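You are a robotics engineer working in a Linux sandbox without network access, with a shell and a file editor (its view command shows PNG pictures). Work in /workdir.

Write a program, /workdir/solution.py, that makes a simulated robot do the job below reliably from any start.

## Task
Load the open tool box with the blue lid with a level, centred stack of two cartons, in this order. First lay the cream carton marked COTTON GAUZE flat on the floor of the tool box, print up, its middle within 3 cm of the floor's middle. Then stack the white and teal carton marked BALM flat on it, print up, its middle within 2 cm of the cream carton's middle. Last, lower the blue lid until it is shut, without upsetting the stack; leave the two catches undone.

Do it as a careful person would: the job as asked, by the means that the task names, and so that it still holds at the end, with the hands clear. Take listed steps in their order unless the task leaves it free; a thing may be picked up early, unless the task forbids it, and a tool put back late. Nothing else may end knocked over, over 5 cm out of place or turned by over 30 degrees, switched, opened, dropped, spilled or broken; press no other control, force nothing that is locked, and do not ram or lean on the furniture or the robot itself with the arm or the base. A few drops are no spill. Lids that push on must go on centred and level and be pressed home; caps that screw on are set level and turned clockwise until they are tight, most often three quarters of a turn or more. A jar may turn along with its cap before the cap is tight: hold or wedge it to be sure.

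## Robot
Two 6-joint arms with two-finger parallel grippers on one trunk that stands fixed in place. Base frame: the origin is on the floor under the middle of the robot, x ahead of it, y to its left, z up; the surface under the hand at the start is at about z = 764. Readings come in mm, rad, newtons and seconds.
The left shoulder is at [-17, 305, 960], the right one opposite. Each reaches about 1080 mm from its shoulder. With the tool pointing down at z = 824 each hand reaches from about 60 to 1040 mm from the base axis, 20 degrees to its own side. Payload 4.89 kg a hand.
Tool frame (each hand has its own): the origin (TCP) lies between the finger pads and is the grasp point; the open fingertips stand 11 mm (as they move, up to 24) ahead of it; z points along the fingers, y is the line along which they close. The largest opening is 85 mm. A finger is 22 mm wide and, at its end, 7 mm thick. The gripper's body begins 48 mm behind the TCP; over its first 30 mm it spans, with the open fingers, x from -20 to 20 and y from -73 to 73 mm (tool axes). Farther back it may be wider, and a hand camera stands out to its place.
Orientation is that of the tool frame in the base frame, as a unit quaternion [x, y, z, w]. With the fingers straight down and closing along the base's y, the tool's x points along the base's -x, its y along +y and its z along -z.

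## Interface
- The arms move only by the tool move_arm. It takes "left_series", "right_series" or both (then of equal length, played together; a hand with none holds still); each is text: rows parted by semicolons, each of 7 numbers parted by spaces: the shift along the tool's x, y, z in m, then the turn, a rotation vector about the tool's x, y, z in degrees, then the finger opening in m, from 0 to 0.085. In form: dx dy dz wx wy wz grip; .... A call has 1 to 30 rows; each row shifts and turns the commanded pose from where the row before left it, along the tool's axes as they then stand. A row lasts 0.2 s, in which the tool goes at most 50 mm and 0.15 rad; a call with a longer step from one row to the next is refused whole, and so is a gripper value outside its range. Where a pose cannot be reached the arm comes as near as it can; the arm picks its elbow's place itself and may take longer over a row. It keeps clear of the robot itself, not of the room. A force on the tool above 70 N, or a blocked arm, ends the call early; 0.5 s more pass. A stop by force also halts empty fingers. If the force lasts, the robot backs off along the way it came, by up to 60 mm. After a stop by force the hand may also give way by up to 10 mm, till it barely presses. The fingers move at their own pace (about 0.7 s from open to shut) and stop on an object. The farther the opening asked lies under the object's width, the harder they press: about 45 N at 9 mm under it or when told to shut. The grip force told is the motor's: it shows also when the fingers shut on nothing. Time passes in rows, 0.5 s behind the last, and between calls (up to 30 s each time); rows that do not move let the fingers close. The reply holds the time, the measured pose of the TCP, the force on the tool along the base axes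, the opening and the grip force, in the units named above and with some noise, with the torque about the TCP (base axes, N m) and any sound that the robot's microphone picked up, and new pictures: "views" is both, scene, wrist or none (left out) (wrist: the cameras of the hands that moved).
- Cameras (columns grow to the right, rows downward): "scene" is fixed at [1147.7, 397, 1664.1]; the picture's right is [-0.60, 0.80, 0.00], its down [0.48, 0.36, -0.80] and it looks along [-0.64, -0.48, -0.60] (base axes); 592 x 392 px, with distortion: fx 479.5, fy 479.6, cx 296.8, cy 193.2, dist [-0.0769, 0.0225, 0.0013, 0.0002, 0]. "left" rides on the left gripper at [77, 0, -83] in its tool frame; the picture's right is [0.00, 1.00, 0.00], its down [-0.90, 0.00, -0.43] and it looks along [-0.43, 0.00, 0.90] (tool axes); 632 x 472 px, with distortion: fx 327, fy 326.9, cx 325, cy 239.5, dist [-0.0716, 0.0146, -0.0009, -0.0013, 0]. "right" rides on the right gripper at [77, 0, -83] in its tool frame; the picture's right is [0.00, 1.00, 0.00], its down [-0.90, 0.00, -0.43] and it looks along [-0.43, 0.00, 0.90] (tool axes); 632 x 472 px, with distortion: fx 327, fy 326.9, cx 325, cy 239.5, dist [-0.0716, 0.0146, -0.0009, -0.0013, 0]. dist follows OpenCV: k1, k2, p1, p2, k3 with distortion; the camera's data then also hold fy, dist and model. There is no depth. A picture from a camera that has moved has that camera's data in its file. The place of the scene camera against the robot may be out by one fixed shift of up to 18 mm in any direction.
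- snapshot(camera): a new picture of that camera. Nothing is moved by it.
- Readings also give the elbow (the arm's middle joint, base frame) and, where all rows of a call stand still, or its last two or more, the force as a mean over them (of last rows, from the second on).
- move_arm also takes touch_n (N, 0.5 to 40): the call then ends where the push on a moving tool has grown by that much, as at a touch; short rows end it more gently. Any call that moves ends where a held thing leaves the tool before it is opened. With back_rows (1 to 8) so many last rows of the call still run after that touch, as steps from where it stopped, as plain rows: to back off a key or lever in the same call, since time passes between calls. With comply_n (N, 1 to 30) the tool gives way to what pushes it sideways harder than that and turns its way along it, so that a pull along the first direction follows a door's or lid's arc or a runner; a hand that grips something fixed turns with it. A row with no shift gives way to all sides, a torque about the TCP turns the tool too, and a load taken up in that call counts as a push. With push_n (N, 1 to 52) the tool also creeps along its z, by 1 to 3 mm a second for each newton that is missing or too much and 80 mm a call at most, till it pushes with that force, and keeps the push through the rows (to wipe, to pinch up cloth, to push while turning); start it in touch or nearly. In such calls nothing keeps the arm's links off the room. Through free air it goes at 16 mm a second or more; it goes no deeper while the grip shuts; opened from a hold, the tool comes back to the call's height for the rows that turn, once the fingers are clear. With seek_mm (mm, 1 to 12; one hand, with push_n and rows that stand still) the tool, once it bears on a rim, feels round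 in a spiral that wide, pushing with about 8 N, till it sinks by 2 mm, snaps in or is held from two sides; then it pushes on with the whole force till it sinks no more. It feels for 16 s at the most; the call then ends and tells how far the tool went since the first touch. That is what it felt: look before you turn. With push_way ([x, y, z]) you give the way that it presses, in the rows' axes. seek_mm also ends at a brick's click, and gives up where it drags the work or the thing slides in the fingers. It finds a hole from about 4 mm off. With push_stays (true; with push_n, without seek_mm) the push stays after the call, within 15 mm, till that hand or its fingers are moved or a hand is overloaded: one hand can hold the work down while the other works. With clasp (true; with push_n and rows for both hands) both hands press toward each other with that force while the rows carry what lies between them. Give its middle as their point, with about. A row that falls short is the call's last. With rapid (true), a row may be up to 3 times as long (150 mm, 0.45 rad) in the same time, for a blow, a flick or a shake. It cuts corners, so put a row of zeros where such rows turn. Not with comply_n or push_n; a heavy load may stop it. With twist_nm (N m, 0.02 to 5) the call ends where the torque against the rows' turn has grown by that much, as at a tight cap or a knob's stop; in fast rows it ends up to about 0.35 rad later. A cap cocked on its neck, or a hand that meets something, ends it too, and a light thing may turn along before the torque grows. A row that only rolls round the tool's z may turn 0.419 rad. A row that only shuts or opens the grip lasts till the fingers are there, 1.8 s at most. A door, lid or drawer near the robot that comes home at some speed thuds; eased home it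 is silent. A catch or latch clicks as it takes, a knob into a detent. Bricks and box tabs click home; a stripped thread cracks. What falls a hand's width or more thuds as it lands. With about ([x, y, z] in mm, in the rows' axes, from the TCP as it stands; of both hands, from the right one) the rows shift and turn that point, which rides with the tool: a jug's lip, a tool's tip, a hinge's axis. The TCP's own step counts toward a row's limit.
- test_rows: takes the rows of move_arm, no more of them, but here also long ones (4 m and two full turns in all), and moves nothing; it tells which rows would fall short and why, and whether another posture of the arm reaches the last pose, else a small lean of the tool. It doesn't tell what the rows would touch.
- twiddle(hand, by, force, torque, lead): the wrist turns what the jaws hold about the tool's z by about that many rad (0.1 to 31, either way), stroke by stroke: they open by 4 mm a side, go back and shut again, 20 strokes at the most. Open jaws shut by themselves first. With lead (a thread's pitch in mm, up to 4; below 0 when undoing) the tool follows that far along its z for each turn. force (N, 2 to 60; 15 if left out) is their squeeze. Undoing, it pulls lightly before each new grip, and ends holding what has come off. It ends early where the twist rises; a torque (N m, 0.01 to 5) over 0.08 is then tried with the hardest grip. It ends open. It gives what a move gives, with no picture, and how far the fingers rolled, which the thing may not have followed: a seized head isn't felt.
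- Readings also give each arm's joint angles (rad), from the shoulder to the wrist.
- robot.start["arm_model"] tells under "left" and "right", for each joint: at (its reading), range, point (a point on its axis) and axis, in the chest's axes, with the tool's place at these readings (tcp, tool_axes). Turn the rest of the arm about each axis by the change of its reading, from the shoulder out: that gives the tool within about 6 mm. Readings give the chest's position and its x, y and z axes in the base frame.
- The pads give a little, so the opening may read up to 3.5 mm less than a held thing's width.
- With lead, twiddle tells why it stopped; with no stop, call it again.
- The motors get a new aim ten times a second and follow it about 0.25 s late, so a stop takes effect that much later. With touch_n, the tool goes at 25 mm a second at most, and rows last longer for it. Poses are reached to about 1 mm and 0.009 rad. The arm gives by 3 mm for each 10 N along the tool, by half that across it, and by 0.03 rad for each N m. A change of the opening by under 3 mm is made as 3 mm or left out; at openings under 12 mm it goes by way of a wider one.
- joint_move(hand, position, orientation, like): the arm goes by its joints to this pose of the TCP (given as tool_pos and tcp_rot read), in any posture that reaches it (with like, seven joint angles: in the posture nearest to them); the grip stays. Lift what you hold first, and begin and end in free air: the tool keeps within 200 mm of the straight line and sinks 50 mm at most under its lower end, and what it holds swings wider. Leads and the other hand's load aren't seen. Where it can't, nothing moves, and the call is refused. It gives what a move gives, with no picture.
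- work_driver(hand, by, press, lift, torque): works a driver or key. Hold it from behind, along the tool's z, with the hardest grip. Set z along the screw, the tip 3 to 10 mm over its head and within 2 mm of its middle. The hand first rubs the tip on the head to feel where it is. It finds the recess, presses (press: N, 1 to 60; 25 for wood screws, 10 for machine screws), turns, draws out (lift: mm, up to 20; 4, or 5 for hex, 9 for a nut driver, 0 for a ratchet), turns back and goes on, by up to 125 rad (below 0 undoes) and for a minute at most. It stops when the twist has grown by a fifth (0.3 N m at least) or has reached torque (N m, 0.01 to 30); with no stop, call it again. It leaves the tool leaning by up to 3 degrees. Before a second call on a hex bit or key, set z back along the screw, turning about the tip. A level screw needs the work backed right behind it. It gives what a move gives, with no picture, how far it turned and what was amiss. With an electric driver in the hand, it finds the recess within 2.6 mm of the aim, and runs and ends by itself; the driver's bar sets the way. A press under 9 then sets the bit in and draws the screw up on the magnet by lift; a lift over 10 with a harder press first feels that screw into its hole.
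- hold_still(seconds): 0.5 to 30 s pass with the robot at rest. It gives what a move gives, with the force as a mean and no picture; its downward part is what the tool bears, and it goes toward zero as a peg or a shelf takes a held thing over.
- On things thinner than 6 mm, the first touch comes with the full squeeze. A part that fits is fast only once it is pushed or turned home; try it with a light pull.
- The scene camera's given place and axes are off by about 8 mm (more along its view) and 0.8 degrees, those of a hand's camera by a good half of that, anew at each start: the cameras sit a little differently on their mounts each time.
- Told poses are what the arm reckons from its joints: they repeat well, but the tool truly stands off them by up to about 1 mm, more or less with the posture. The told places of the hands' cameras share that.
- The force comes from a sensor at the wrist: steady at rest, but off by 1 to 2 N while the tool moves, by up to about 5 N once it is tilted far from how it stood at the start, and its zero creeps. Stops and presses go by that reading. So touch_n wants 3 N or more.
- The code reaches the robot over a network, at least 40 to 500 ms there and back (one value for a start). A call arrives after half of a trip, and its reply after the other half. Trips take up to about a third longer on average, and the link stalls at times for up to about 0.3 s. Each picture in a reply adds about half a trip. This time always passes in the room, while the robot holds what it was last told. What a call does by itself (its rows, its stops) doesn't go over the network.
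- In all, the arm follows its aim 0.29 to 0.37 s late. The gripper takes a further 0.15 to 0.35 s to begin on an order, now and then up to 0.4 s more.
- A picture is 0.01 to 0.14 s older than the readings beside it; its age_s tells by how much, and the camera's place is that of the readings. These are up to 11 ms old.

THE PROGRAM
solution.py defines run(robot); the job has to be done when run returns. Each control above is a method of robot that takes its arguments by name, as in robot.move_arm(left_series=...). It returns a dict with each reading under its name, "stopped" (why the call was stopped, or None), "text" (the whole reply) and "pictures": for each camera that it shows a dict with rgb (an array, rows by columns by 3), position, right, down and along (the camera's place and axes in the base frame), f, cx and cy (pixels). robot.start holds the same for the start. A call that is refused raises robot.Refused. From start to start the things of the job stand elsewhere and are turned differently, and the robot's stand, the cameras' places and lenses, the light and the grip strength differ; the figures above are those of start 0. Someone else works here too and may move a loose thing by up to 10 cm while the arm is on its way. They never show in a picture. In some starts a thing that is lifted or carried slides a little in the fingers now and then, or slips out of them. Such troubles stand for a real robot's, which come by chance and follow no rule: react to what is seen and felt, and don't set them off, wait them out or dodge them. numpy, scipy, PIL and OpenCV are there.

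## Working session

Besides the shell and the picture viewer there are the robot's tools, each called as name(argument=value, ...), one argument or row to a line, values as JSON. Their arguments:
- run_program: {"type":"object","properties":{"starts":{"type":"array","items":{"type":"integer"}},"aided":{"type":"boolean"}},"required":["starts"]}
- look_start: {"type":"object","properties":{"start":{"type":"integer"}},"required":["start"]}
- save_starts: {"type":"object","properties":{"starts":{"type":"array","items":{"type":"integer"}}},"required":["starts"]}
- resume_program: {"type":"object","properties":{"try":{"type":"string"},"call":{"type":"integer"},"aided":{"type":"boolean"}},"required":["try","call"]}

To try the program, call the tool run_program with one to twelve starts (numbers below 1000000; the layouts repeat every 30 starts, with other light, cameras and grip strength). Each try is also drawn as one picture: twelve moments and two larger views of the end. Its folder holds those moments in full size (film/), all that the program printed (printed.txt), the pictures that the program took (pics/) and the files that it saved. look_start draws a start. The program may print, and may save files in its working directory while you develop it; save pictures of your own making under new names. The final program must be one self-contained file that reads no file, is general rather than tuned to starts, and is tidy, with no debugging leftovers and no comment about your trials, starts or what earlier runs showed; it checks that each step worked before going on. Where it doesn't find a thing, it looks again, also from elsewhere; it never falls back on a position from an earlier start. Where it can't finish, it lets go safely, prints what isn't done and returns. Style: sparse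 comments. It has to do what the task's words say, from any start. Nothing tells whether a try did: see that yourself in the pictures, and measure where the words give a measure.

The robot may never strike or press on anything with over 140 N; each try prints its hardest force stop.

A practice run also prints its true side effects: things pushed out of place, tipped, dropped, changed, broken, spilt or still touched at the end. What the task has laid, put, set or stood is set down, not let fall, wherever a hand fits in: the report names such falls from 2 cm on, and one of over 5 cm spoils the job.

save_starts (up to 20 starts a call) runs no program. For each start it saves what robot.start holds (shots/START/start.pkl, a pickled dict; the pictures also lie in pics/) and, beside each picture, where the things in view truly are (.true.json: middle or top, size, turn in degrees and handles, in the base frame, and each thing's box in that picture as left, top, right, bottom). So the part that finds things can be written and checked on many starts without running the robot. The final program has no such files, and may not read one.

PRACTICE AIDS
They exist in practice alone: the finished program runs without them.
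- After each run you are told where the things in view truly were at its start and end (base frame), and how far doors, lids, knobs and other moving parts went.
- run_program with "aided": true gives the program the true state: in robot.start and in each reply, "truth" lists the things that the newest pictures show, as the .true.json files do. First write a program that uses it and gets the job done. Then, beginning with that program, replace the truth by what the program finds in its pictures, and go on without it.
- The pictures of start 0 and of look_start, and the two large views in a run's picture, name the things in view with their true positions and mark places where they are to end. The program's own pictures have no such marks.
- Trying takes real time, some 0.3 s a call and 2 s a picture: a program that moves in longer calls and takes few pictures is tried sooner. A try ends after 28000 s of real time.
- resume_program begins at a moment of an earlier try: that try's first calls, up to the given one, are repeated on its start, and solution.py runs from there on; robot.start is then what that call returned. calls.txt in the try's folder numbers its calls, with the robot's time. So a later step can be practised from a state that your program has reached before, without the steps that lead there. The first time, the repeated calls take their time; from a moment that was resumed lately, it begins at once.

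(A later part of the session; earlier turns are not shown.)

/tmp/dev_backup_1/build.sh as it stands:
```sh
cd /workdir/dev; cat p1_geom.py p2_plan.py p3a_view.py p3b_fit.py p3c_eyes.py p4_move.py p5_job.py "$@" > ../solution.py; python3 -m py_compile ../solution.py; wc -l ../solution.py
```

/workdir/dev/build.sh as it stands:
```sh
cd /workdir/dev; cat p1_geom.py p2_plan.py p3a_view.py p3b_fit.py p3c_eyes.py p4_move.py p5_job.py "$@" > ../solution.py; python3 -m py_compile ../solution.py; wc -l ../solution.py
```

```bash
cd /workdir/dev; cat p3a_view.py p3b_fit.py p3c_eyes.py
```

```text
# ---------------------------------------------------------------- pictures

class View:
    """An undistorted picture of a hand camera, with the hand itself masked out."""
    BORDER = 24

    def __init__(self, picture, tool, opening, mount):
        self.tool, self.opening = tool, opening
        self.told = pose(picture["position"])
        axes = np.column_stack([picture["right"], picture["down"], picture["along"]])
        self.told[:3, :3] = Rotation.from_matrix(axes).as_matrix()
        self.focal = np.array([picture["f"], picture.get("fy", picture["f"])])
        self.centre = np.array([picture["cx"], picture["cy"]]) + self.BORDER
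        raw, flat = (np.array([[self.focal[0], 0, c[0]], [0, self.focal[1], c[1]], [0, 0, 1]])
                     for c in (self.centre - self.BORDER, self.centre))
        rows, columns = picture["rgb"].shape[:2]
        size = (columns + 2 * self.BORDER, rows + 2 * self.BORDER)
        u, v = cv2.initUndistortRectifyMap(raw, np.array(picture.get("dist", [0.0] * 5)), None, flat, size, cv2.CV_32F)
        self.rgb = cv2.remap(picture["rgb"], u, v, cv2.INTER_CUBIC, borderMode=cv2.BORDER_REPLICATE)
        self.frame = (u > 2) & (v > 2) & (u < columns - 3) & (v < rows - 3)
        self.log = np.log(cv2.GaussianBlur(self.rgb.astype(np.float32), (0, 0), 0.7) + 16)
        self.place(mount)

    def place(self, mount):
        """Set the camera's pose from its measured offset on the mount, or None while that is unknown."""
        self.T = self.told if mount is None else self.told @ mount
        spheres = np.concatenate([*hand_spheres(self.opening), [(7, y, -55, 8) for y in range(-12, 13, 6)]])
        spheres = spheres[spheres[:, 2] > -70]
        uv, depth = self.project(apply(self.tool, spheres[:, :3]))
        free = self.frame.astype(np.uint8)
        for at, radius in zip(uv, (spheres[:, 3] + (9 if mount is None else 3)) * self.focal[0] / depth):
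            cv2.circle(free, tuple(np.clip(at, -2000, 2000).astype(int).tolist()), int(radius), 0, -1)
        self.free = free.astype(np.float32)

    def project(self, points):
        q = (points - self.T[:3, 3]) @ self.T[:3, :3]
        depth = np.maximum(q[..., 2], 1)
        return q[..., :2] / depth[..., None] * self.focal + self.centre, depth

    def rays(self, uv):
        """Directions in the camera's frame."""
        return np.concatenate([(uv - self.centre) / self.focal, np.ones(uv.shape[:-1] + (1,))], axis=-1)

    def sees(self, points, solids=()):
        """Which points are in the picture and not behind the hand or one of the solids (pose, half size)."""
        uv, depth = self.project(points)
        seen = (sample(self.free, uv) > 0.99) & (depth > 20)
        for T, half in solids:
            eye = (self.T[:3, 3] - T[:3, 3]) @ T[:3, :3]
            way = T[:3, :3].T @ (points[seen] - self.T[:3, 3]).T + 1e-9
            a, b = (-half - eye)[:, None] / way, (half - eye)[:, None] / way
            enter, leave = np.minimum(a, b).max(axis=0), np.maximum(a, b).min(axis=0)
            seen[seen] = (enter > leave) | (enter > 0.995) | (leave < 0)
        return seen

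    def sees_grid(self, points, solids, margin):
        """The same for a grid of points, as ones and zeros, with a margin of cells."""
        coarse = np.uint8(self.sees(points[::2, ::2], solids))
        seen = cv2.resize(coarse, points.shape[1::-1], interpolation=cv2.INTER_NEAREST)
        return cv2.erode(seen, np.ones((margin, margin)))

    def colour(self):
        """Lightness, redness and yellowness, scaled to like contrast."""
        r, g, b = np.moveaxis(self.log, -1, 0)
        return np.dstack([(r + g + b) / 3, 2 * (r - g), g - b])

    def blueness(self):
        return self.log[..., 2] - self.log[..., :2].mean(axis=-1)

    def blue(self):
        return np.clip((self.log[..., 2] - self.log[..., :2].max(axis=-1) - 0.08) / 0.15, 0, 1)

    def dark(self):
        light = self.log.max(axis=-1)
        return np.clip((np.percentile(light, 92) - light - 0.5) / 0.25, 0, 1) * (1 - self.blue)

    def edges(self):
        return edge_field(self.colour, 0.012)


def sample(image, uv):
    """Interpolated values of an image at an array of places; zero outside it."""
    count = uv.size // 2
    grid = np.zeros((count // 1024 + 1, 1024, 2), np.float32)
    grid.reshape(-1, 2)[:count] = np.clip(uv.reshape(-1, 2), -9, 9000)
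    values = cv2.remap(image, grid, None, cv2.INTER_LINEAR)
    return values.reshape(-1, *image.shape[2:])[:count].reshape(uv.shape[:-1] + image.shape[2:])


def edge_field(image, faint):
    """Edge direction as cosine and sine of the doubled angle of the gradient; faint edges count half."""
    du, dv = (cv2.Sobel(image, cv2.CV_32F, *order, scale=1 / 8) for order in ((1, 0), (0, 1)))
    uu, vv, uv = dot(du, du), dot(dv, dv), dot(du, dv)
    return np.dstack([uu - vv, 2 * uv]) / (uu + vv + faint ** 2)[..., None]


def fit(misfit, x, scale, usual, spread):
    """Parameters that make misfits small, heeding little those above scale, and stay near their usual values."""
    def terms(x):
        r = misfit(x) / scale
        return np.concatenate([np.sign(r) * np.sqrt(np.log1p(r * r) * min(1, 100 / len(r))), (x - usual) / spread])
    return least_squares(terms, x, x_scale=spread, max_nfev=12).x


def calibrate(views):
    """The camera's offset on its mount, from matching the table between views; None if they don't match."""
    sift, points, found = cv2.SIFT_create(contrastThreshold=0.015), map_points(TABLE, 1.5), []
    for view in views:
        uv = view.project(points)[0]
        mask = view.sees_grid(points, (), 7)
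        keys, features = sift.detectAndCompute(cv2.cvtColor(sample(view.rgb, uv), cv2.COLOR_RGB2GRAY), mask)
        if len(keys) > 10:
            places = np.array([key.pt for key in keys])
            found.append((view.told, places, features, view.rays(sample(uv.astype(np.float32), places))))
    pairs = []
    for (A, at_a, features_a, rays_a), (B, at_b, features_b, rays_b) in itertools.combinations(found, 2):
        near = np.hypot(*(at_a.T[:, :, None] - at_b.T[:, None])) < 24
        matches = cv2.BFMatcher().knnMatch(features_a, features_b, 2, mask=near.astype(np.uint8))
        good = [m[0] for m in matches if len(m) == 2 and m[0].distance < min(220, 0.7 * m[1].distance)]
        pairs.append((A, rays_a[[m.queryIdx for m in good]], B, rays_b[[m.trainIdx for m in good]]))
    if sum(len(pair[1]) for pair in pairs) < 40:
        return None

    def misfit(x):
        def hit(told, rays):
            T = told @ pose(x[:3], x[3:])
            ways = rays @ T[:3, :3].T
            return T[:2, 3] + ways[:, :2] * (TABLE - T[2, 3]) / ways[:, 2:]
        return np.concatenate([(hit(A, a) - hit(B, b)).ravel() for A, a, B, b in pairs])

    x = np.zeros(6)
    for scale in (5, 2, 0.7):
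        x = fit(misfit, x, scale, 0, np.array([3, 3, 6, 0.4, 0.4, 0.4]))
    return pose(x[:3], x[3:]) if np.median(np.abs(misfit(x))) < 1.2 else None


def bare_table(views, solids):
    """Where the table is bare: the pictures agree there, and better at its height than above it."""
    def likeness(height):
        points, total, power, count = map_points(TABLE + height), 0, 0, 0
        for view in views:
            image, seen = sample(view.colour, view.project(points)[0]), view.sees_grid(points, solids, 7)
            detail = cv2.GaussianBlur(image, (0, 0), 0.7) - cv2.GaussianBlur(image, (0, 0), 2.5)
            detail *= (seen / np.sqrt(cv2.GaussianBlur(dot(detail, detail), (0, 0), 2) + 0.01 ** 2))[..., None]
            total, power, count = total + detail, power + dot(detail, detail), count + seen
        shared, most = (cv2.GaussianBlur(a, (0, 0), 5) for a in (dot(total, total) - power, power * (count - 1.0)))
        return shared / (most + 0.05)

    level, raised = likeness(0), np.max([likeness(height) for height in (12, 24, 38)], axis=0)
    things = cv2.dilate(np.uint8((raised > level + 0.03) & (raised > 0.3)), np.ones((7, 7)))
    matched = cv2.morphologyEx(np.uint8(level > 0.25), cv2.MORPH_CLOSE, np.ones((9, 9)))
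    parts = cv2.connectedComponents(cv2.morphologyEx(matched * (1 - things), cv2.MORPH_OPEN, np.ones((15, 15))))[1]
    return parts == 1 + np.bincount(parts.ravel(), minlength=2)[1:].argmax()


# ---------------------------------------------------------------- fitting shapes to pictures

def along_segments(segments, spacing):
    """Points along segments, and their directions."""
    lengths = np.linalg.norm(segments[:, 1] - segments[:, 0], axis=1)
    counts = np.round(lengths / spacing).astype(int)
    which = np.repeat(np.arange(len(segments)), counts)
    part = (np.arange(len(which)) - np.repeat(np.cumsum(counts) - counts, counts) + 0.5) / counts[which]
    way = (segments[:, 1] - segments[:, 0])[which]
    return segments[which, 0] + part[:, None] * way, unit(way)


def carton_edges(view, T, name):
    """The edges of a carton's faces that are turned to a camera, in the carton's frame."""
    half, segments = SIZE[name] / 2, []
    eye = apply(inv(T), view.T[None, :3, 3])[0]
    for axis, a, b in itertools.product(range(3), (-1, 1), (-1, 1)):
        signs = np.roll((0, a, b), axis)
        if np.any(signs * eye > half + 0.06 * np.linalg.norm(eye)):
            segments.append([(signs + end * np.eye(3)[axis]) * half for end in (-1, 1)])
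    return np.array(segments).reshape(-1, 2, 3)


def rounded_hull(rings):
    """Corners of a shape given by rings of height, half length, half width and corner radius."""
    angles = np.radians([q + a for q in range(0, 360, 90) for a in (0.1, 45, 89.9)])
    way = np.column_stack([np.cos(angles), np.sin(angles)])
    return np.concatenate([np.column_stack([np.sign(way) * (x - r, y - r) + r * way, np.full(len(way), z)])
                           for z, x, y, r in rings])


TUB_HULL = rounded_hull([(0, 191.5, 93, 7), (123, 197, 101, 9)])
LID_HULL = rounded_hull([(RIM, 198.3, 102.8, 11), (171, 195.6, 100.3, 11), (177.5, 190.5, 94.7, 11)])


def silhouette(view, T, hull):
    """The outline of a convex shape in a picture, as segments in its own frame with the inside on one side."""
    uv = view.project(apply(T, hull))[0]
    corners = hull[cv2.convexHull(np.clip(uv, -1e5, 1e5).astype(np.float32), returnPoints=False).ravel()]
    return np.stack([corners, np.roll(corners, -1, axis=0)], axis=1)


def agreement(field, uv, ways):
    """How well a field of edges runs along directions at places in a picture, from -1 to 1."""
    cos, sin = np.moveaxis(sample(field, uv), -1, 0)
    return cos * (ways[..., 1] ** 2 - ways[..., 0] ** 2) - 2 * sin * ways[..., 0] * ways[..., 1]


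class Trace:
    """The edges that a picture shows within reach (mm) of a shape's edges.

    In an image with one channel, only edges count that are brighter on the shape's side.
    """

    def __init__(self, view, image, T, segments, spacing, reach, solids):
        points, ways = along_segments(segments, spacing)
        seen = view.sees(apply(T, points), solids)
        self.view, self.points, self.ways = view, points[seen], ways[seen]
        uv, depth = view.project(apply(T, self.points))
        ahead = unit(view.project(apply(T, self.points + self.ways))[0] - uv)
        self.normals = ahead[:, ::-1] * (-1, 1)
        reach = np.clip(reach * view.focal[0] / depth, 2.5, 40)[:, None]
        steps = np.arange(-np.ceil(reach.max(initial=0)) - 2, reach.max(initial=0) + 3)
        places = uv[:, None] + steps[:, None] * self.normals[:, None]
        profile = sum(sample(image, places + k * ahead[:, None]) for k in (-3, -1, 1, 3)) / 4
        slope = (profile[:, 2:] - profile[:, :-2]) / 2
        slope = np.linalg.norm(slope, axis=-1) if image.ndim == 3 else slope
        before, at, after, steps = slope[:, :-2], slope[:, 1:-1], slope[:, 2:], steps[2:-2]
        ridges = (at >= before) & (at > after) & (at > 0.008) & (sample(view.free, places[:, 2:-2]) > 0.99)
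        worth = ridges * at / (np.abs(at) + 0.03) * np.maximum(1 - 0.5 * (steps / reach) ** 2, 0)
        best = np.arange(len(uv)), worth.argmax(axis=1)
        offsets = steps[best[1]] + 0.5 * (before - after)[best] / np.minimum((before - 2 * at + after)[best], -1e-6)
        self.found, self.targets = worth[best] > 0, uv + offsets[:, None] * self.normals
        close = self.found & (np.abs(offsets) < 1 + view.focal[0] / depth)
        self.support = close * np.maximum(agreement(view.edges, self.targets, ahead), 0)

    def misfit(self, T):
        uv = self.view.project(apply(T, self.points))[0]
        return dot(uv - self.targets, self.normals)[self.found]


def settle(poses_at, traces_at, x, spread, reaches):
    """Fit the parameters of a shape of one or more parts to the pictures' edges.

    Returns them and the last traces of each part.
    """
    for reach in reaches:
        traces = traces_at(poses_at(x), reach)

        def misfit(x):
            return np.concatenate([trace.misfit(T) for T, part in zip(poses_at(x), traces) for trace in part])

        if len(misfit(x)) > 10:
            x = fit(misfit, x, max(reach / 2, 1), 0, spread)
    return x, traces_at(poses_at(x), reaches[-1])


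def search(score, X, spread, rounds=4):
    """The best parameters of a random search that starts from the rows of X and narrows down."""
    rng = np.random.default_rng(0)
    for k in range(rounds):
        best = X[np.argsort(-score(X, k))[:30]]
        X = np.repeat(best, 30, axis=0) + rng.normal(size=(900, X.shape[1])) * spread * 0.55 ** k
    return X[np.argmax(score(X, rounds))]


def peaks(scores, places, gap, count):
    """Indices of the highest scores whose places lie at least gap apart."""
    scores = np.array(scores, float)
    for _ in range(count):
        best = scores.argmax()
        yield best
        scores[np.linalg.norm(places - places[best], axis=1) < gap] = -np.inf


def nudged(T, x):
    """The pose shifted by x[:3] and turned about its origin by x[3:], along the base's axes; x may have rows."""
    result = np.tile(T, x.shape[:-1] + (1, 1))
    result[..., :3, :3] = Rotation.from_rotvec(x[..., 3:], degrees=True).as_matrix() @ T[:3, :3]
    return shifted(result, x[..., :3])


def edge_scores(name, views, guess, X, blur, solids):
    """For each row of X, how well the pictures' edges, blurred by so many mm, suit the nudged guess."""
    poses, total = nudged(guess, X), np.zeros(len(X))
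    for view in views:
        points, ways = along_segments(carton_edges(view, guess, name), 3.5 * max(blur, 2))
        seen = view.sees(apply(guess, points), solids)
        if seen.any():
            uv, depth = view.project(apply(poses, points[seen]))
            ahead = unit(view.project(apply(poses, (points + ways)[seen]))[0] - uv)
            field = cv2.GaussianBlur(view.edges, (0, 0), np.clip(blur * view.focal[0] / depth.mean(), 0.7, 8))
            total += agreement(field, uv, ahead).sum(axis=1)
    return total


def leaning_poses(name, views, near):
    """The likeliest poses round a place of a carton that leans with one edge on the table."""
    X = np.array([(x, y, 0, 0, 0, 0) for x, y in itertools.product(range(-160, 161, 8), repeat=2)], float)
    found = []
    for yaw, axis, tilt in itertools.product(range(0, 360, 10), np.eye(3)[:2], range(15, 80, 12)):
        T = pose(turn=(0, 0, yaw)) @ pose(turn=axis * tilt)
        T = shifted(T, (*near[:2], TABLE + FLOOR / 2 + np.abs(T[2, :3]) @ SIZE[name] / 2))
        scores = edge_scores(name, views, T, X, 3.5, ())
        found += [(scores[k], nudged(T, X[k])) for k in peaks(scores, X, 40, 3)]
    scores, poses = map(np.array, zip(*found))
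    return poses[list(peaks(scores, np.hstack([poses[:, :3, 3], 60 * poses[:, :3, 2]]), 20, 16))]


def fit_carton(name, views, guess, spread, solids, wide=True):
    """The pose within about spread of the guess that suits the pictures best, and its support."""
    def score(X, narrowed):
        return edge_scores(name, views, guess, X, 2 * 0.6 ** narrowed, solids) - 0.01 * dot(X / spread, X / spread)

    def traces_at(poses, reach):
        T, = poses
        return [[Trace(view, view.colour, T, carton_edges(view, T, name), 3, reach, solids) for view in views]]

    def settled(x):
        x, (traces,) = settle(lambda x: [nudged(guess, x)], traces_at, x, spread, (2.5, 1.5, 1))
        counts = sum(np.abs(trace.ways).sum(axis=0) for trace in traces)
        supports = sum(trace.support @ np.abs(trace.ways) for trace in traces)
        weakest = ((supports + 4) / (counts + 8))[np.argsort(counts)[1:]].min()
        support = (weakest + supports.sum() / max(counts.sum(), 30)) / 2
        return support - 0.012 * dot(x / spread, x / spread), support, tuple(x)

    fits = [settled(np.zeros(6))]
    if wide:
        scatter = np.random.default_rng(0).normal(size=(3000, 6)) * spread
        fits.append(settled(search(score, scatter, spread / 3)))
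        X = max(fits)[2] + scatter * (1, 1, 1, 0, 0, 0)  # close parallel edges are easily taken for each other
        fits += [settled(X[k]) for k in peaks(score(X, 2), X[:, :3], 3, 6)]
    return nudged(guess, np.array(max(fits)[2])), max(fits)[1]


def ink(name, views, T, solids):
    """How much darker than the card the print's place is on the face that T makes the printed one.

    None if no view shows that face well.
    """
    points = np.array([[[(x, y, SIZE[name][2] / 2) for y in np.linspace(*band, 5)] for band in INK[name][1]]
                       for x in range(-48, 48)])
    found = []
    for view, turn in itertools.product(views, (0, 180)):
        at = apply(T @ pose(turn=(0, 0, turn)), points)
        red = sample(view.log, view.project(at)[0])[..., 0].mean(axis=2)
        usable = view.sees(at, solids).all(axis=(1, 2)) & (red[:, 0] < np.log(240))
        if usable.sum() > 35 and unit(view.T[:3, 3] - at.mean(axis=(0, 1, 2))) @ T[:3, 2] > 0.3:
            darker = (red[:, 1:].min(axis=1) - red[:, 0])[usable]
            found.append(np.convolve(darker, np.ones(30) / 30, "valid").max())
    return max(found, default=None)


def rectangles(views, z, size, solids):
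    """The likeliest places of a level rectangle at a height: (score, x and y, yaw)."""
    points, field, count = map_points(z), 0, 0
    for view in views:
        seen = view.sees_grid(points, solids, 3)[..., None]
        field, count = field + edge_field(sample(view.colour, view.project(points)[0]), 0.02) * seen, count + seen
    field = cv2.GaussianBlur(field / np.maximum(count, 1), (0, 0), 0.8)
    grid, yaws, scores = map_points(0)[:81, :81], np.arange(0, 180, 4), []
    for yaw in yaws:
        off = np.abs((grid - grid[40, 40]) @ pose(turn=(0, 0, yaw))[:3, :2]) - np.divide(size, 2)
        sides = np.maximum(1 - np.abs(off) / MAP_STEP, 0) * (off[..., ::-1] < -3)
        kernel = (sides / sides.sum(axis=(0, 1))) @ (0.5, -0.5)
        across = field @ np.float32([-np.cos(np.radians(2 * yaw)), np.sin(np.radians(2 * yaw))])
        scores.append(cv2.filter2D(across, -1, kernel, borderType=cv2.BORDER_CONSTANT))
    scores, places = np.reshape(scores, (len(yaws), -1)), points.reshape(-1, 3)[:, :2]
    best = scores.max(axis=0)
    return [(best[k], places[k], yaws[scores[:, k].argmax()]) for k in peaks(best, places, 25, 5)]


def box_poses(X):
    """Poses of the tub and of the lid for rows of x, y, yaw and the lid's angle."""
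    none = 0 * X[..., :1]
    tub = nudged(pose((0, 0, TABLE)), np.concatenate([X[..., :2], none, none, none, X[..., 2:3]], axis=-1))
    hinge = nudged(pose(HINGE), np.concatenate([none, none, none, -X[..., 3:], none, none], axis=-1))
    return tub, tub @ hinge @ pose(-HINGE)


def box_solids(tub, lid):
    """The four walls and the lid, as things that hide what is behind them."""
    walls = [(tub @ pose((s * x, s * y, RIM / 2)), np.array([a, b, RIM / 2]))
             for s in (-1, 1) for x, y, a, b in ((193, 0, 4, 101), (0, 96, 197, 5))]
    return walls + [(lid @ pose((0, 0, (RIM + LID_TOP) / 2)), np.array([199, 103, (LID_TOP - RIM) / 2]))]


def rough_box(views, X, spread):
    """The box's x, y, yaw and lid angle that best put its tub on dark and its lid, and no more, on blue."""
    def frame(x, y, heights):
        return np.array(list(itertools.product(np.linspace(-x, x, 4), (-y, y), heights)))

    points = frame(185, 86, (8, 116)), frame(188, 92, (132, 168)), frame(215, 118, (112, 190))
    images = [[cv2.GaussianBlur(image * view.free, (0, 0), 3) for image in
               (2 * view.dark + view.blue - 1, 2 * (2 * view.blue + view.dark - 1), -2 * view.blue)] for view in views]

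    def score(X, _):
        tub, lid = box_poses(X)
        parts = [apply(T, p) for T, p in zip((tub, lid, lid), points)]
        return sum(sample(image, view.project(p)[0]).sum(axis=1)
                   for view, own in zip(views, images) for image, p in zip(own, parts))

    return search(score, X, spread, 5)


def fit_box(views, guess, spread, reaches, solids=()):
    """The box's x, y, yaw and lid angle that suit the pictures' edges best, and the support of tub and lid."""
    def traces_at(poses, reach):
        (tub, lid), (*walls, cover) = poses, box_solids(*poses)
        return [[Trace(view, -view.colour[..., 0], tub, silhouette(view, tub, TUB_HULL), 6, reach, [cover, *solids])
                 for view in views],
                [Trace(view, view.blueness, lid, silhouette(view, lid, LID_HULL), 6, reach, [*walls, *solids])
                 for view in views]]

    x, traces = settle(lambda x: box_poses(guess + x), traces_at, np.zeros(4), spread, reaches)
    return guess + x, [np.concatenate([trace.support for trace in part]) for part in traces]


# ---------------------------------------------------------------- finding things

# How far a carton may be from a guess: shifts along and turns about the base's axes.
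RESTING = np.array([6, 6, 1.5, 0.5, 0.5, 4])
HELD = np.array([3, 3, 11, 2.5, 2.5, 2.5])
LEANING = np.array([5, 5, 5, 4, 4, 4])
OVER = pose(turn=(180, 0, 0))


class Eyes:
    """Takes pictures with the hand cameras and finds the things in them."""

    def __init__(self, robot, world, hands):
        self.robot, self.world, self.hands = robot, world, hands
        self.mounts = {hand: None for hand in HANDS}

    def view(self, hand):
        picture = self.robot.snapshot(camera=hand)["pictures"][hand]
        return View(picture, self.hands.at(hand), self.hands.opening(hand), self.mounts[hand])

    def calibrate(self, hand, views):
        self.mounts[hand] = calibrate(views)
        for view in views:
            view.place(self.mounts[hand])
        return self.mounts[hand] is not None

    def carton_solids(self, skip=None):
        return [(T, SIZE[name] / 2) for name, T in self.world.cartons.items() if name != skip]

    def solids(self, skip=None):
        return box_solids(self.world.box, lid_pose(self.world.box, self.world.lid)) + self.carton_solids(skip)

    def map_table(self, views):
        self.world.bare = bare_table(views, self.solids())
        for T, half in self.carton_solids():
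            self.world.bare |= box_distance(apply(inv(T), map_points(T[2, 3])), 0, half) < 10

    def find_box(self, views):
        X = np.array(list(itertools.product(range(360, 1000, 40), range(-480, 481, 40), range(0, 360, 15), [LID_OPEN])))
        x = rough_box(views, X, np.array([15, 15, 6, 2]))
        for _ in range(2):
            x, supports = fit_box(views, x, np.array([30, 30, 10, 5]), (20, 10, 5, 3, 2))
            if all(part.sum() > max(100, 0.5 * len(part)) for part in supports):
                self.world.box, self.world.lid = box_poses(x)[0], min(x[3], LID_OPEN + 3)
                return True
        return False

    def box_at(self, angle):
        return np.array([*self.world.box[:2, 3], yaw_of(self.world.box), angle])

    def box_unmoved(self, views):
        """False if the pictures show that the box or its lid isn't where it was."""
        guess, spread = self.box_at(self.world.lid), np.array([2, 2, 0.4, 1])
        support = np.concatenate(fit_box(views, guess, spread, (5, 3, 2), self.carton_solids())[1])
        return len(support) < 50 or support.mean() > 0.4

    def find_lid(self, views):
        """Measure the lid's angle on a box that stands where it stood."""
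        x = rough_box(views, np.array([self.box_at(angle) for angle in range(0, 106, 3)]), np.array([0, 0, 0, 2]))
        x, (_, support) = fit_box(views, x, np.array([2, 2, 0.4, 8]), (20, 10, 5, 3, 2))
        if support.sum() < max(60, 0.55 * len(support)):
            return False
        self.world.lid = x[3]
        return True

    def print_side(self, name, views, T):
        """T, or T turned over if that puts the print where it is seen; and whether a large face was seen."""
        found = [ink(name, views, face, self.solids(name)) for face in (T, T @ OVER)]
        front, back = (INK[name][0] if dark is None else dark for dark in found)
        return T if front >= back else T @ OVER, found != [None, None]

    def track_carton(self, name, views, guess, held=False):
        """The pose of a carton that is still near a guess, or None."""
        spread = HELD if held else RESTING if np.abs(guess[2, :3]).max() > 0.998 else LEANING
        T, support = fit_carton(name, views, shifted(guess, -6 * held * UP), spread, self.solids(name))
        return T if support > 0.62 else None

    def find_carton(self, name, views):
        """The pose of a carton that rests on the table, in the box or on the other carton, or None."""
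        world, solids, found = self.world, self.solids(name), []
        levels = [TABLE] + [T[2, 3] + np.abs(T[2, :3]) @ half for T, half in self.carton_solids(name)]
        for level, face in itertools.product(levels, ("print", "side", "end")):
            size = np.abs(pose(turn=FACES[face])[:3, :3]) @ SIZE[name]
            for score, xy, yaw in rectangles(views, level + size[2], size[:2], solids):
                guess = resting_pose(name, face, xy, yaw, level)
                guess = shifted(guess, UP * FLOOR * (level == TABLE and world.in_box(guess)))
                T, support = fit_carton(name, views, guess, RESTING, solids, wide=False)
                T, seen = self.print_side(name, views, T)
                found.append(((score + support) / 2 - 0.08 * (not seen), T))
            if max(score for score, _ in found) > 0.74:
                break
        score, T = max(found, key=lambda item: item[0])
        return T if score > 0.66 else None

    def find_leaning(self, name, views):
        """The pose of a carton that leans on something near its last place, or None."""
        guesses = leaning_poses(name, views, self.world.cartons[name][:3, 3])
        fits = [fit_carton(name, views, guess, LEANING, self.solids(name)) for guess in guesses]
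        T, support = max(fits, key=lambda item: item[1])
        return self.print_side(name, views, T)[0] if support > 0.72 else None
```

```bash
cd /workdir/dev; sh build.sh; grep -n -i -E "truth|pickle|open\(|debug|\.json|imwrite" ../solution.py; tail -15 ../solution.py; cp ../solution.py /tmp/solution_v1.py
```

```text
1598 ../solution.py
        self.release(grip(world.lid)[1], hands.at(hand) @ back(world.lid))
        self.look_at_lid()


def run(robot):
    job = Job(robot)
    try:
        job.do()
    except (Trouble, robot.Refused) as trouble:
        print("Giving up:", trouble)
    try:
        job.park()
    except (Trouble, robot.Refused) as trouble:
        print("The hand stays where it is:", trouble)
    print("Not done: " + "; ".join(job.undone()) if job.undone() else "Done.")
```

run_program(
  starts=[210,211,212,213,214,215,216,217,218,219],
  aided=false,
)

```text
start 210: the program ran to its end; ended at 276 s after 95 calls; force stops 0; side effects: none; picture: runs/026_start210/film.png
truly, at the start (base frame, mm): gauze box middle [273.0, 6.0, 786.0], turned -90.0 degrees; tool box top [684.0, -231.0, 768.0], turned 169.0 degrees; balm box middle [265.0, 250.0, 784.0], turned -90.0 degrees; tool box lid middle [652.0, -403.0, 983.0], turned to 105.0 degrees (shut 0.0, open 105.0); right tool box catch middle [599.0, -78.0, 855.0], turned to 100.0 degrees (shut 0.0, open 100.0)
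truly, at the end (base frame, mm): gauze box middle [682.0, -230.0, 790.0], turned -11.0 degrees; balm box middle [684.0, -232.0, 833.0], turned 169.0 degrees; tool box lid middle [684.0, -228.0, 930.0], turned to -0.0 degrees (shut 0.0, open 105.0)
truly, parts that move: tool box lid turns from 0 (shut) to 105 (open) degrees: 105 at the start, -0 to 105 on the way, -0 at the end; right tool box catch turns from 0 (shut) to 100 (open) degrees: 100 at the start, 100 to 100 on the way, 100 at the end; left tool box catch turns from 0 (shut) to 100 (open) degrees: 100 at the start, 100 to 100 on the way, 100 at the end; spray bottle trigger turns from 0 (shut) to 20 (open) degrees: -0 at the start, -0 to -0 on the way, -0 at the end
Looking again: the gauze carton isn't where it was
Looking again: the gauze carton slipped out of the fingers
Done.

start 211: the program ran to its end; ended at 227 s after 78 calls; force stops 0; side effects: none; picture: runs/026_start211/film.png
truly, at the start (base frame, mm): gauze box middle [437.0, 80.0, 786.0], turned -90.0 degrees; tool box top [757.0, -94.0, 768.0], turned 178.0 degrees; balm box middle [292.0, 37.0, 784.0], turned -90.0 degrees; tool box lid middle [752.0, -269.0, 983.0], turned to 105.0 degrees (shut 0.0, open 105.0); right tool box catch middle [649.0, 43.0, 855.0], turned to 100.0 degrees (shut 0.0, open 100.0)
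truly, at the end (base frame, mm): tool box lid middle [757.0, -92.0, 930.0], turned to -0.0 degrees (shut 0.0, open 105.0)
truly, parts that move: tool box lid turns from 0 (shut) to 105 (open) degrees: 105 at the start, -0 to 105 on the way, -0 at the end; right tool box catch turns from 0 (shut) to 100 (open) degrees: 100 at the start, 100 to 100 on the way, 100 at the end; left tool box catch turns from 0 (shut) to 100 (open) degrees: 100 at the start, 100 to 100 on the way, 100 at the end; spray bottle trigger turns from 0 (shut) to 20 (open) degrees: -0 at the start, -0 to -0 on the way, -0 at the end
Looking again: the gauze carton isn't where it was
Done.

start 212: the program ran to its end; ended at 269 s after 98 calls; force stops 0; side effects: none; picture: runs/026_start212/film.png
truly, at the start (base frame, mm): gauze box middle [419.0, -19.0, 786.0], turned -90.0 degrees; tool box top [750.0, -90.0, 768.0], turned 180.0 degrees; balm box middle [339.0, 25.0, 784.0], turned -90.0 degrees; tool box lid middle [750.0, -265.0, 983.0], turned to 105.0 degrees (shut 0.0, open 105.0)
truly, at the end (base frame, mm): tool box lid middle [750.0, -88.0, 930.0], turned to -0.0 degrees (shut 0.0, open 105.0)
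truly, parts that move: tool box lid turns from 0 (shut) to 105 (open) degrees: 105 at the start, -0 to 105 on the way, -0 at the end; right tool box catch turns from 0 (shut) to 100 (open) degrees: 100 at the start, 100 to 100 on the way, 100 at the end; left tool box catch turns from 0 (shut) to 100 (open) degrees: 100 at the start, 100 to 100 on the way, 100 at the end; spray bottle trigger turns from 0 (shut) to 20 (open) degrees: -0 at the start, -0 to -0 on the way, -0 at the end
Looking again: the hand met something on its way to the balm carton
Looking again: the balm carton slipped out of the fingers
Done.

start 213: the program ran to its end; ended at 264 s after 80 calls; force stops 0; side effects: none; picture: runs/026_start213/film.png
truly, at the start (base frame, mm): gauze box middle [360.0, -74.0, 786.0], turned -90.0 degrees; tool box top [654.0, 9.0, 768.0], turned 172.0 degrees; balm box middle [436.0, 424.0, 784.0], turned -90.0 degrees; tool box lid middle [629.0, -164.0, 983.0], turned to 105.0 degrees (shut 0.0, open 105.0)
truly, at the end (base frame, mm): tool box lid middle [654.0, 12.0, 930.0], turned to -0.0 degrees (shut 0.0, open 105.0)
truly, parts that move: tool box lid turns from 0 (shut) to 105 (open) degrees: 105 at the start, -0 to 105 on the way, -0 at the end; right tool box catch turns from 0 (shut) to 100 (open) degrees: 100 at the start, 100 to 100 on the way, 100 at the end; left tool box catch turns from 0 (shut) to 100 (open) degrees: 100 at the start, 100 to 100 on the way, 100 at the end; spray bottle trigger turns from 0 (shut) to 20 (open) degrees: -0 at the start, -0 to -0 on the way, -0 at the end
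Looking again: the gauze carton isn't where it was
Done.

start 214: the program ran to its end; ended at 219 s after 70 calls; force stops 0; side effects: none; picture: runs/026_start214/film.png
truly, at the start (base frame, mm): gauze box middle [280.0, 192.0, 786.0], turned -90.0 degrees; tool box top [580.0, -11.0, 768.0], turned 180.0 degrees; balm box middle [266.0, 46.0, 784.0], turned -90.0 degrees; tool box lid middle [580.0, -186.0, 983.0], turned to 105.0 degrees (shut 0.0, open 105.0)
truly, at the end (base frame, mm): tool box lid middle [580.0, -8.0, 930.0], turned to -0.0 degrees (shut 0.0, open 105.0)
truly, parts that move: tool box lid turns from 0 (shut) to 105 (open) degrees: 105 at the start, -0 to 105 on the way, -0 at the end; right tool box catch turns from 0 (shut) to 100 (open) degrees: 100 at the start, 100 to 100 on the way, 100 at the end; left tool box catch turns from 0 (shut) to 100 (open) degrees: 100 at the start, 100 to 100 on the way, 100 at the end; spray bottle trigger turns from 0 (shut) to 20 (open) degrees: -0 at the start, -0 to -0 on the way, -0 at the end
Done.

start 215: the program ran to its end; ended at 276 s after 89 calls; force stops 0; side effects: none; picture: runs/026_start215/film.png
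truly, at the start (base frame, mm): gauze box middle [443.0, -105.0, 786.0], turned -90.0 degrees; tool box top [662.0, -45.0, 768.0], turned 86.0 degrees; balm box middle [288.0, 302.0, 784.0], turned -90.0 degrees; tool box lid middle [488.0, -34.0, 983.0], turned to 105.0 degrees (shut 0.0, open 105.0)
truly, at the end (base frame, mm): tool box lid middle [662.0, -44.0, 930.0], turned to -0.0 degrees (shut 0.0, open 105.0)
truly, parts that move: tool box lid turns from 0 (shut) to 105 (open) degrees: 105 at the start, -0 to 105 on the way, -0 at the end; left tool box catch turns from 0 (shut) to 100 (open) degrees: 100 at the start, 100 to 100 on the way, 100 at the end; right tool box catch turns from 0 (shut) to 100 (open) degrees: 100 at the start, 100 to 100 on the way, 100 at the end; spray bottle trigger turns from 0 (shut) to 20 (open) degrees: -0 at the start, -0 to -0 on the way, -0 at the end
Done.

start 216: the program ran to its end; ended at 218 s after 71 calls; force stops 0; side effects: none; picture: runs/026_start216/film.png
truly, at the start (base frame, mm): gauze box middle [283.0, -84.0, 786.0], turned -90.0 degrees; tool box top [686.0, 4.0, 768.0], turned 174.0 degrees; balm box middle [348.0, 441.0, 784.0], turned -90.0 degrees; tool box lid middle [669.0, -170.0, 983.0], turned to 105.0 degrees (shut 0.0, open 105.0); right tool box catch middle [588.0, 149.0, 855.0], turned to 100.0 degrees (shut 0.0, open 100.0)
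truly, at the end (base frame, mm): tool box lid middle [686.0, 7.0, 930.0], turned to -0.0 degrees (shut 0.0, open 105.0)
truly, parts that move: tool box lid turns from 0 (shut) to 105 (open) degrees: 105 at the start, -0 to 105 on the way, -0 at the end; right tool box catch turns from 0 (shut) to 100 (open) degrees: 100 at the start, 100 to 100 on the way, 100 at the end; left tool box catch turns from 0 (shut) to 100 (open) degrees: 100 at the start, 100 to 100 on the way, 100 at the end; spray bottle trigger turns from 0 (shut) to 20 (open) degrees: -0 at the start, -0 to -0 on the way, -0 at the end
Done.

start 217: the program ran to its end; ended at 241 s after 80 calls; force stops 0; side effects: none; picture: runs/026_start217/film.png
truly, at the start (base frame, mm): gauze box middle [266.0, 218.0, 786.0], turned -90.0 degrees; tool box top [751.0, -74.0, 768.0], turned 176.0 degrees; balm box middle [346.0, 299.0, 784.0], turned -90.0 degrees; tool box lid middle [737.0, -248.0, 983.0], turned to 105.0 degrees (shut 0.0, open 105.0); right tool box catch middle [650.0, 69.0, 855.0], turned to 100.0 degrees (shut 0.0, open 100.0)
truly, at the end (base frame, mm): tool box lid middle [751.0, -71.0, 930.0], turned to -0.0 degrees (shut 0.0, open 105.0)
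truly, parts that move: tool box lid turns from 0 (shut) to 105 (open) degrees: 105 at the start, -0 to 105 on the way, -0 at the end; right tool box catch turns from 0 (shut) to 100 (open) degrees: 100 at the start, 100 to 100 on the way, 100 at the end; left tool box catch turns from 0 (shut) to 100 (open) degrees: 100 at the start, 100 to 100 on the way, 100 at the end; spray bottle trigger turns from 0 (shut) to 20 (open) degrees: -0 at the start, -0 to -0 on the way, -0 at the end
Looking again: the gauze carton isn't where it was
Done.

start 218: the program ran to its end; ended at 296 s after 110 calls; force stops 0; side effects: none; picture: runs/026_start218/film.png
truly, at the start (base frame, mm): gauze box middle [461.0, -60.0, 786.0], turned -90.0 degrees; tool box top [750.0, -40.0, 768.0], turned 180.0 degrees; balm box middle [267.0, 209.0, 784.0], turned -90.0 degrees; tool box lid middle [750.0, -215.0, 983.0], turned to 105.0 degrees (shut 0.0, open 105.0)
truly, at the end (base frame, mm): tool box lid middle [750.0, -37.0, 930.0], turned to -0.0 degrees (shut 0.0, open 105.0)
truly, parts that move: tool box lid turns from 0 (shut) to 105 (open) degrees: 105 at the start, -0 to 105 on the way, -0 at the end; right tool box catch turns from 0 (shut) to 100 (open) degrees: 100 at the start, 100 to 100 on the way, 100 at the end; left tool box catch turns from 0 (shut) to 100 (open) degrees: 100 at the start, 100 to 100 on the way, 100 at the end; spray bottle trigger turns from 0 (shut) to 20 (open) degrees: -0 at the start, -0 to -0 on the way, -0 at the end
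Looking again: the gauze carton isn't where it was
Looking again: the balm carton slipped out of the fingers
Looking again: the balm carton slipped out of the fingers
Done.

start 219: the program ran to its end; ended at 258 s after 84 calls; force stops 0; side effects: none; picture: runs/026_start219/film.png
truly, at the start (base frame, mm): gauze box middle [302.0, -126.0, 786.0], turned -90.0 degrees; tool box top [713.0, -253.0, 768.0], turned 165.0 degrees; balm box middle [497.0, 221.0, 784.0], turned -90.0 degrees; tool box lid middle [667.0, -421.0, 983.0], turned to 105.0 degrees (shut 0.0, open 105.0)
truly, at the end (base frame, mm): gauze box middle [711.0, -254.0, 790.0], turned 164.0 degrees; balm box middle [711.0, -253.0, 833.0], turned -16.0 degrees; tool box lid middle [714.0, -250.0, 930.0], turned to -0.0 degrees (shut 0.0, open 105.0)
truly, parts that move: tool box lid turns from 0 (shut) to 105 (open) degrees: 105 at the start, -0 to 105 on the way, -0 at the end; right tool box catch turns from 0 (shut) to 100 (open) degrees: 100 at the start, 100 to 100 on the way, 100 at the end; left tool box catch turns from 0 (shut) to 100 (open) degrees: 100 at the start, 100 to 100 on the way, 100 at the end; spray bottle trigger turns from 0 (shut) to 20 (open) degrees: -0 at the start, -0 to -0 on the way, -0 at the end
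Looking again: the hand met something on its way to the gauze carton
Done.
```

```bash
cd /workdir; cat mont.py; ls runs/026_start212 runs/026_start212/pics; cat runs/026_start212/calls.txt | cut -c1-220
```

```text
import cv2,numpy as np,sys
def mont(files,cols,out,labels=None,scale=1):
    ims=[cv2.imread(f) if isinstance(f,str) else f for f in files]
    ims=[cv2.resize(i,None,fx=scale,fy=scale,interpolation=cv2.INTER_AREA) for i in ims]
    h=max(i.shape[0] for i in ims);w=max(i.shape[1] for i in ims)
    rows=(len(ims)+cols-1)//cols
    M=np.zeros((rows*h,cols*w,3),np.uint8)
    for k,i in enumerate(ims):
        i=i.copy()
        if labels: cv2.putText(i,str(labels[k]),(5,20),0,0.7,(0,255,255),2)
        M[k//cols*h:k//cols*h+i.shape[0],k%cols*w:k%cols*w+i.shape[1]]=i
    cv2.imwrite(out,M)
runs/026_start212:
calls.txt
film
film.png
pics
printed.txt
solution.py

runs/026_start212/pics:
000_left.json
000_left.png
000_right.json
000_right.png
000_scene.json
000_scene.png
001_left.json
001_left.png
002_right.json
002_right.png
006_right.json
006_right.png
008_right.json
008_right.png
011_right.json
011_right.png
015_left.json
015_left.png
018_left.json
018_left.png
020_left.json
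020_left.png
023_left.json
023_left.png
027_left.json
027_left.png
031_left.json
031_left.png
041_left.json
041_left.png
044_left.json
044_left.png
046_left.json
046_left.png
049_left.json
049_left.png
058_left.json
058_left.png
061_left.json
061_left.png
063_left.json
063_left.png
066_left.json
066_left.png
069_left.json
069_left.png
078_left.json
078_left.png
081_left.json
081_left.png
083_left.json
083_left.png
086_left.json
086_left.png
089_left.json
089_left.png
094_left.json
094_left.png
103_left.json
103_left.png
105_left.json
105_left.png
107_left.json
107_left.png
110_left.json
110_left.png
120_left.json
120_left.png
122_left.json
122_left.png
1 0.1 s snapshot
2 0.2 s snapshot
3 4.6 s move_arm
4 8.4 s move_arm
5 8.4 s snapshot
6 11.8 s move_arm
7 11.9 s snapshot
8 14.8 s move_arm
9 14.8 s snapshot
10 21.5 s move_arm
11 25.9 s move_arm
12 25.9 s snapshot
13 29.3 s move_arm
14 29.4 s snapshot
15 32.2 s move_arm
16 32.2 s snapshot
17 42.3 s move_arm
18 42.4 s snapshot
19 43.9 s move_arm
20 48.2 s move_arm
21 48.3 s snapshot
22 50.5 s move_arm
23 56.3 s move_arm
24 56.4 s snapshot
25 63.5 s move_arm
26 66.0 s move_arm
27 68.2 s move_arm
28 70.1 s move_arm
29 78.2 s move_arm
30 82.2 s move_arm
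31 82.3 s snapshot
32 85.2 s move_arm
33 85.3 s snapshot
34 87.9 s move_arm
35 88.0 s snapshot
36 93.6 s move_arm
37 93.7 s snapshot
38 95.2 s move_arm
39 98.4 s move_arm
40 99.5 s move_arm
41 102.6 s move_arm
42 107.0 s move_arm
43 111.2 s move_arm
44 111.2 s snapshot
45 116.6 s move_arm
46 116.7 s snapshot
47 121.1 s move_arm
48 121.2 s snapshot
49 125.6 s move_arm
50 125.7 s snapshot
51 127.1 s move_arm
52 131.4 s move_arm
53 131.5 s snapshot
54 133.7 s move_arm
55 135.7 s move_arm
56 137.7 s move_arm
57 140.7 s move_arm
58 145.1 s move_arm
59 149.2 s move_arm
60 149.3 s snapshot
61 154.7 s move_arm
62 154.8 s snapshot
63 159.2 s move_arm
64 159.3 s snapshot
65 163.5 s move_arm
66 163.6 s snapshot
67 165.0 s move_arm
68 169.3 s move_arm
69 169.4 s snapshot
70 171.7 s move_arm
71 177.7 s move_arm
72 183.4 s move_arm
73 183.5 s snapshot
74 188.5 s move_arm
75 191.0 s move_arm
76 193.2 s move_arm
77 195.1 s move_arm
78 201.1 s move_arm
79 204.7 s move_arm
80 204.8 s snapshot
81 207.8 s move_arm
82 207.9 s snapshot
83 210.4 s move_arm
84 210.5 s snapshot
85 222.3 s move_arm
86 222.5 s snapshot
87 223.7 s move_arm
88 228.1 s move_arm
89 235.8 s move_arm
90 243.2 s move_arm
91 248.7 s move_arm
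92 251.6 s move_arm
93 257.0 s move_arm
94 257.0 s snapshot
95 260.4 s move_arm
96 260.5 s snapshot
97 264.9 s move_arm
98 269.1 s move_arm
```

View /workdir/runs/026_start212/film.png

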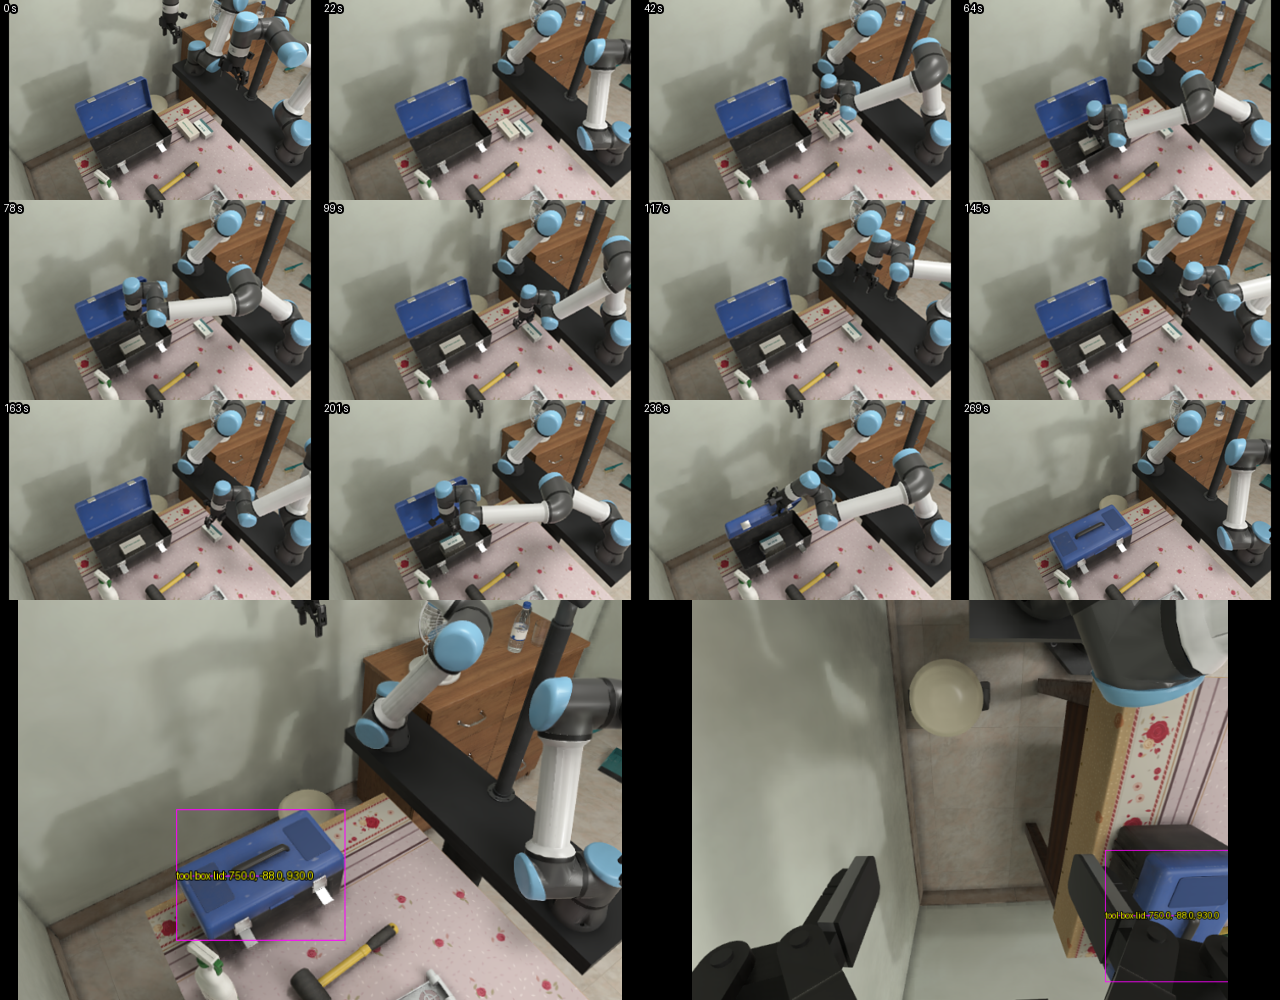

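```bash
cd /workdir; cat runs/026_start212/pics/103_left.json; cat runs/026_start212/printed.txt; ls runs/026_start212/film; cat dev/data.py | head -70
```

```text
{"position": [748.2, 72.8, 1171.6], "right": [1.0, -0.0013, 0.0], "down": [-0.001, -0.7944, 0.6073], "along": [-0.0007, -0.6073, -0.7944], "f": 327.0, "cx": 325.0, "cy": 239.5, "fy": 326.9, "dist": [-0.0716, 0.0146, -0.0009, -0.0013, 0], "model": "radial", "age_s": 0.036}Looking again: the hand met something on its way to the balm carton
Looking again: the balm carton slipped out of the fingers
Done.
00_0s.png
01_22s.png
02_42s.png
03_64s.png
04_78s.png
05_99s.png
06_117s.png
07_145s.png
08_163s.png
09_201s.png
10_236s.png
11_269s.png
import sys,time,glob,pickle,os; sys.path.insert(0,'/workdir'); sys.path.insert(0,'/workdir/dev')
from mont import mont
for f in('p1_geom','p2_plan','p3a_view','p3b_fit','p3c_eyes'):
    if os.path.exists('/workdir/dev/%s.py'%f): exec(compile(open('/workdir/dev/%s.py'%f).read(),f,'exec'))
KEY={GAUZE:'gauze box',BALM:'balm box'}
def load(run):
    p='/workdir/runs/%s/shots.pkl'%run
    if os.path.exists(p): return pickle.load(open(p,'rb'))
    S=[]; f=open(p[:-1]+'s','rb')
    while f.peek(1): S.append(pickle.load(f))
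    return S
def mounts(run,S=None):
    f='/workdir/runs/%s/mounts.pkl'%run
    if not os.path.exists(f):
        S=S or load(run); M={}
        for h in HANDS:
            V=[View(s['pic'],s['tool'],s['opening'],None) for s in S if s['cam']==h][:4]
            M[h]=calibrate(V)
        pickle.dump(M,open(f,'wb'))
    return pickle.load(open(f,'rb'))
def views(run):
    S=load(run); M=mounts(run,S)
    for s in S: s['view']=View(s['pic'],s['tool'],s['opening'],M[s['cam']])
    return S
def true_box(s):
    l=s['truth']['tool box lid']; a=np.arctan2(-l['axis'][1],-l['axis'][0])
    return pose([l['pivot'][0]+106*np.sin(a),l['pivot'][1]-106*np.cos(a),764],(0,0,np.degrees(a))),l['now']
def true_carton(s,n):
    t=s['truth'][KEY[n]]; return pose(t['centre'],(0,0,t['yaw']))
RUNS=sorted(os.path.basename(os.path.dirname(p)) for p in glob.glob('/workdir/runs/01[12]_*/shots.pkl'))
np.set_printoptions(precision=2,suppress=True,linewidth=200)
def true_x(s):
    l=s['truth']['tool box lid']; t=s['truth'].get('tool box',{}); B,a=true_box(s)
    if 'top' in t:
        yaw=t['yaw']+180*round((yaw_of(B)-t['yaw'])/180)
        return np.array([*t['top'][:2],yaw,a])
    return np.array([*B[:2,3],yaw_of(B),a])
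def dx(a,b):
    d=a-b; d[2]=(d[2]+180)%360-180; return d
def draw(v,T,segs,col,im=None):
    im=cv2.cvtColor(v.rgb,cv2.COLOR_RGB2BGR) if im is None else im
    p=along_segments(segs,4)[0]; uv,d=v.project(apply(T,p))
    for q in uv[d>15]:
        if abs(q).max()<2000: cv2.circle(im,tuple((q*16).astype(int).tolist()),12,col,-1,cv2.LINE_AA,4)
    return im
def draw_box(v,x,im=None):
    A,B=box_poses(x); im=draw(v,A,silhouette(v,A,TUB_HULL),(0,255,0),im); return draw(v,B,silhouette(v,B,LID_HULL),(0,255,255),im)
def load_some(run,ids):
    S={}; f=open('/workdir/runs/%s/shots.pks'%run,'rb'); i=0
    while f.peek(1) and i<=max(ids):
        s=pickle.load(f)
        if i in ids or i<8: S[i]=s
        i+=1
    M=mounts(run,[S[i] for i in range(8)])
    for s in S.values(): s['view']=View(s['pic'],s['tool'],s['opening'],M[s['cam']])
    return S
def world_of(s,start=0):
    import lay
    w=World(); w.box,w.lid,w.cartons,w.bare=s['box'],s['lid'],dict(s['cartons']),s['bare']
    cwd=os.getcwd(); os.chdir('/workdir'); st=lay.start(start%30); os.chdir(cwd)
    w.arms={h:Arm(st,h) for h in HANDS}; w.resting={'left':pointing_down([300,560,1250],0),'right':pointing_down([300,-560,1250],0)}
    return w
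```

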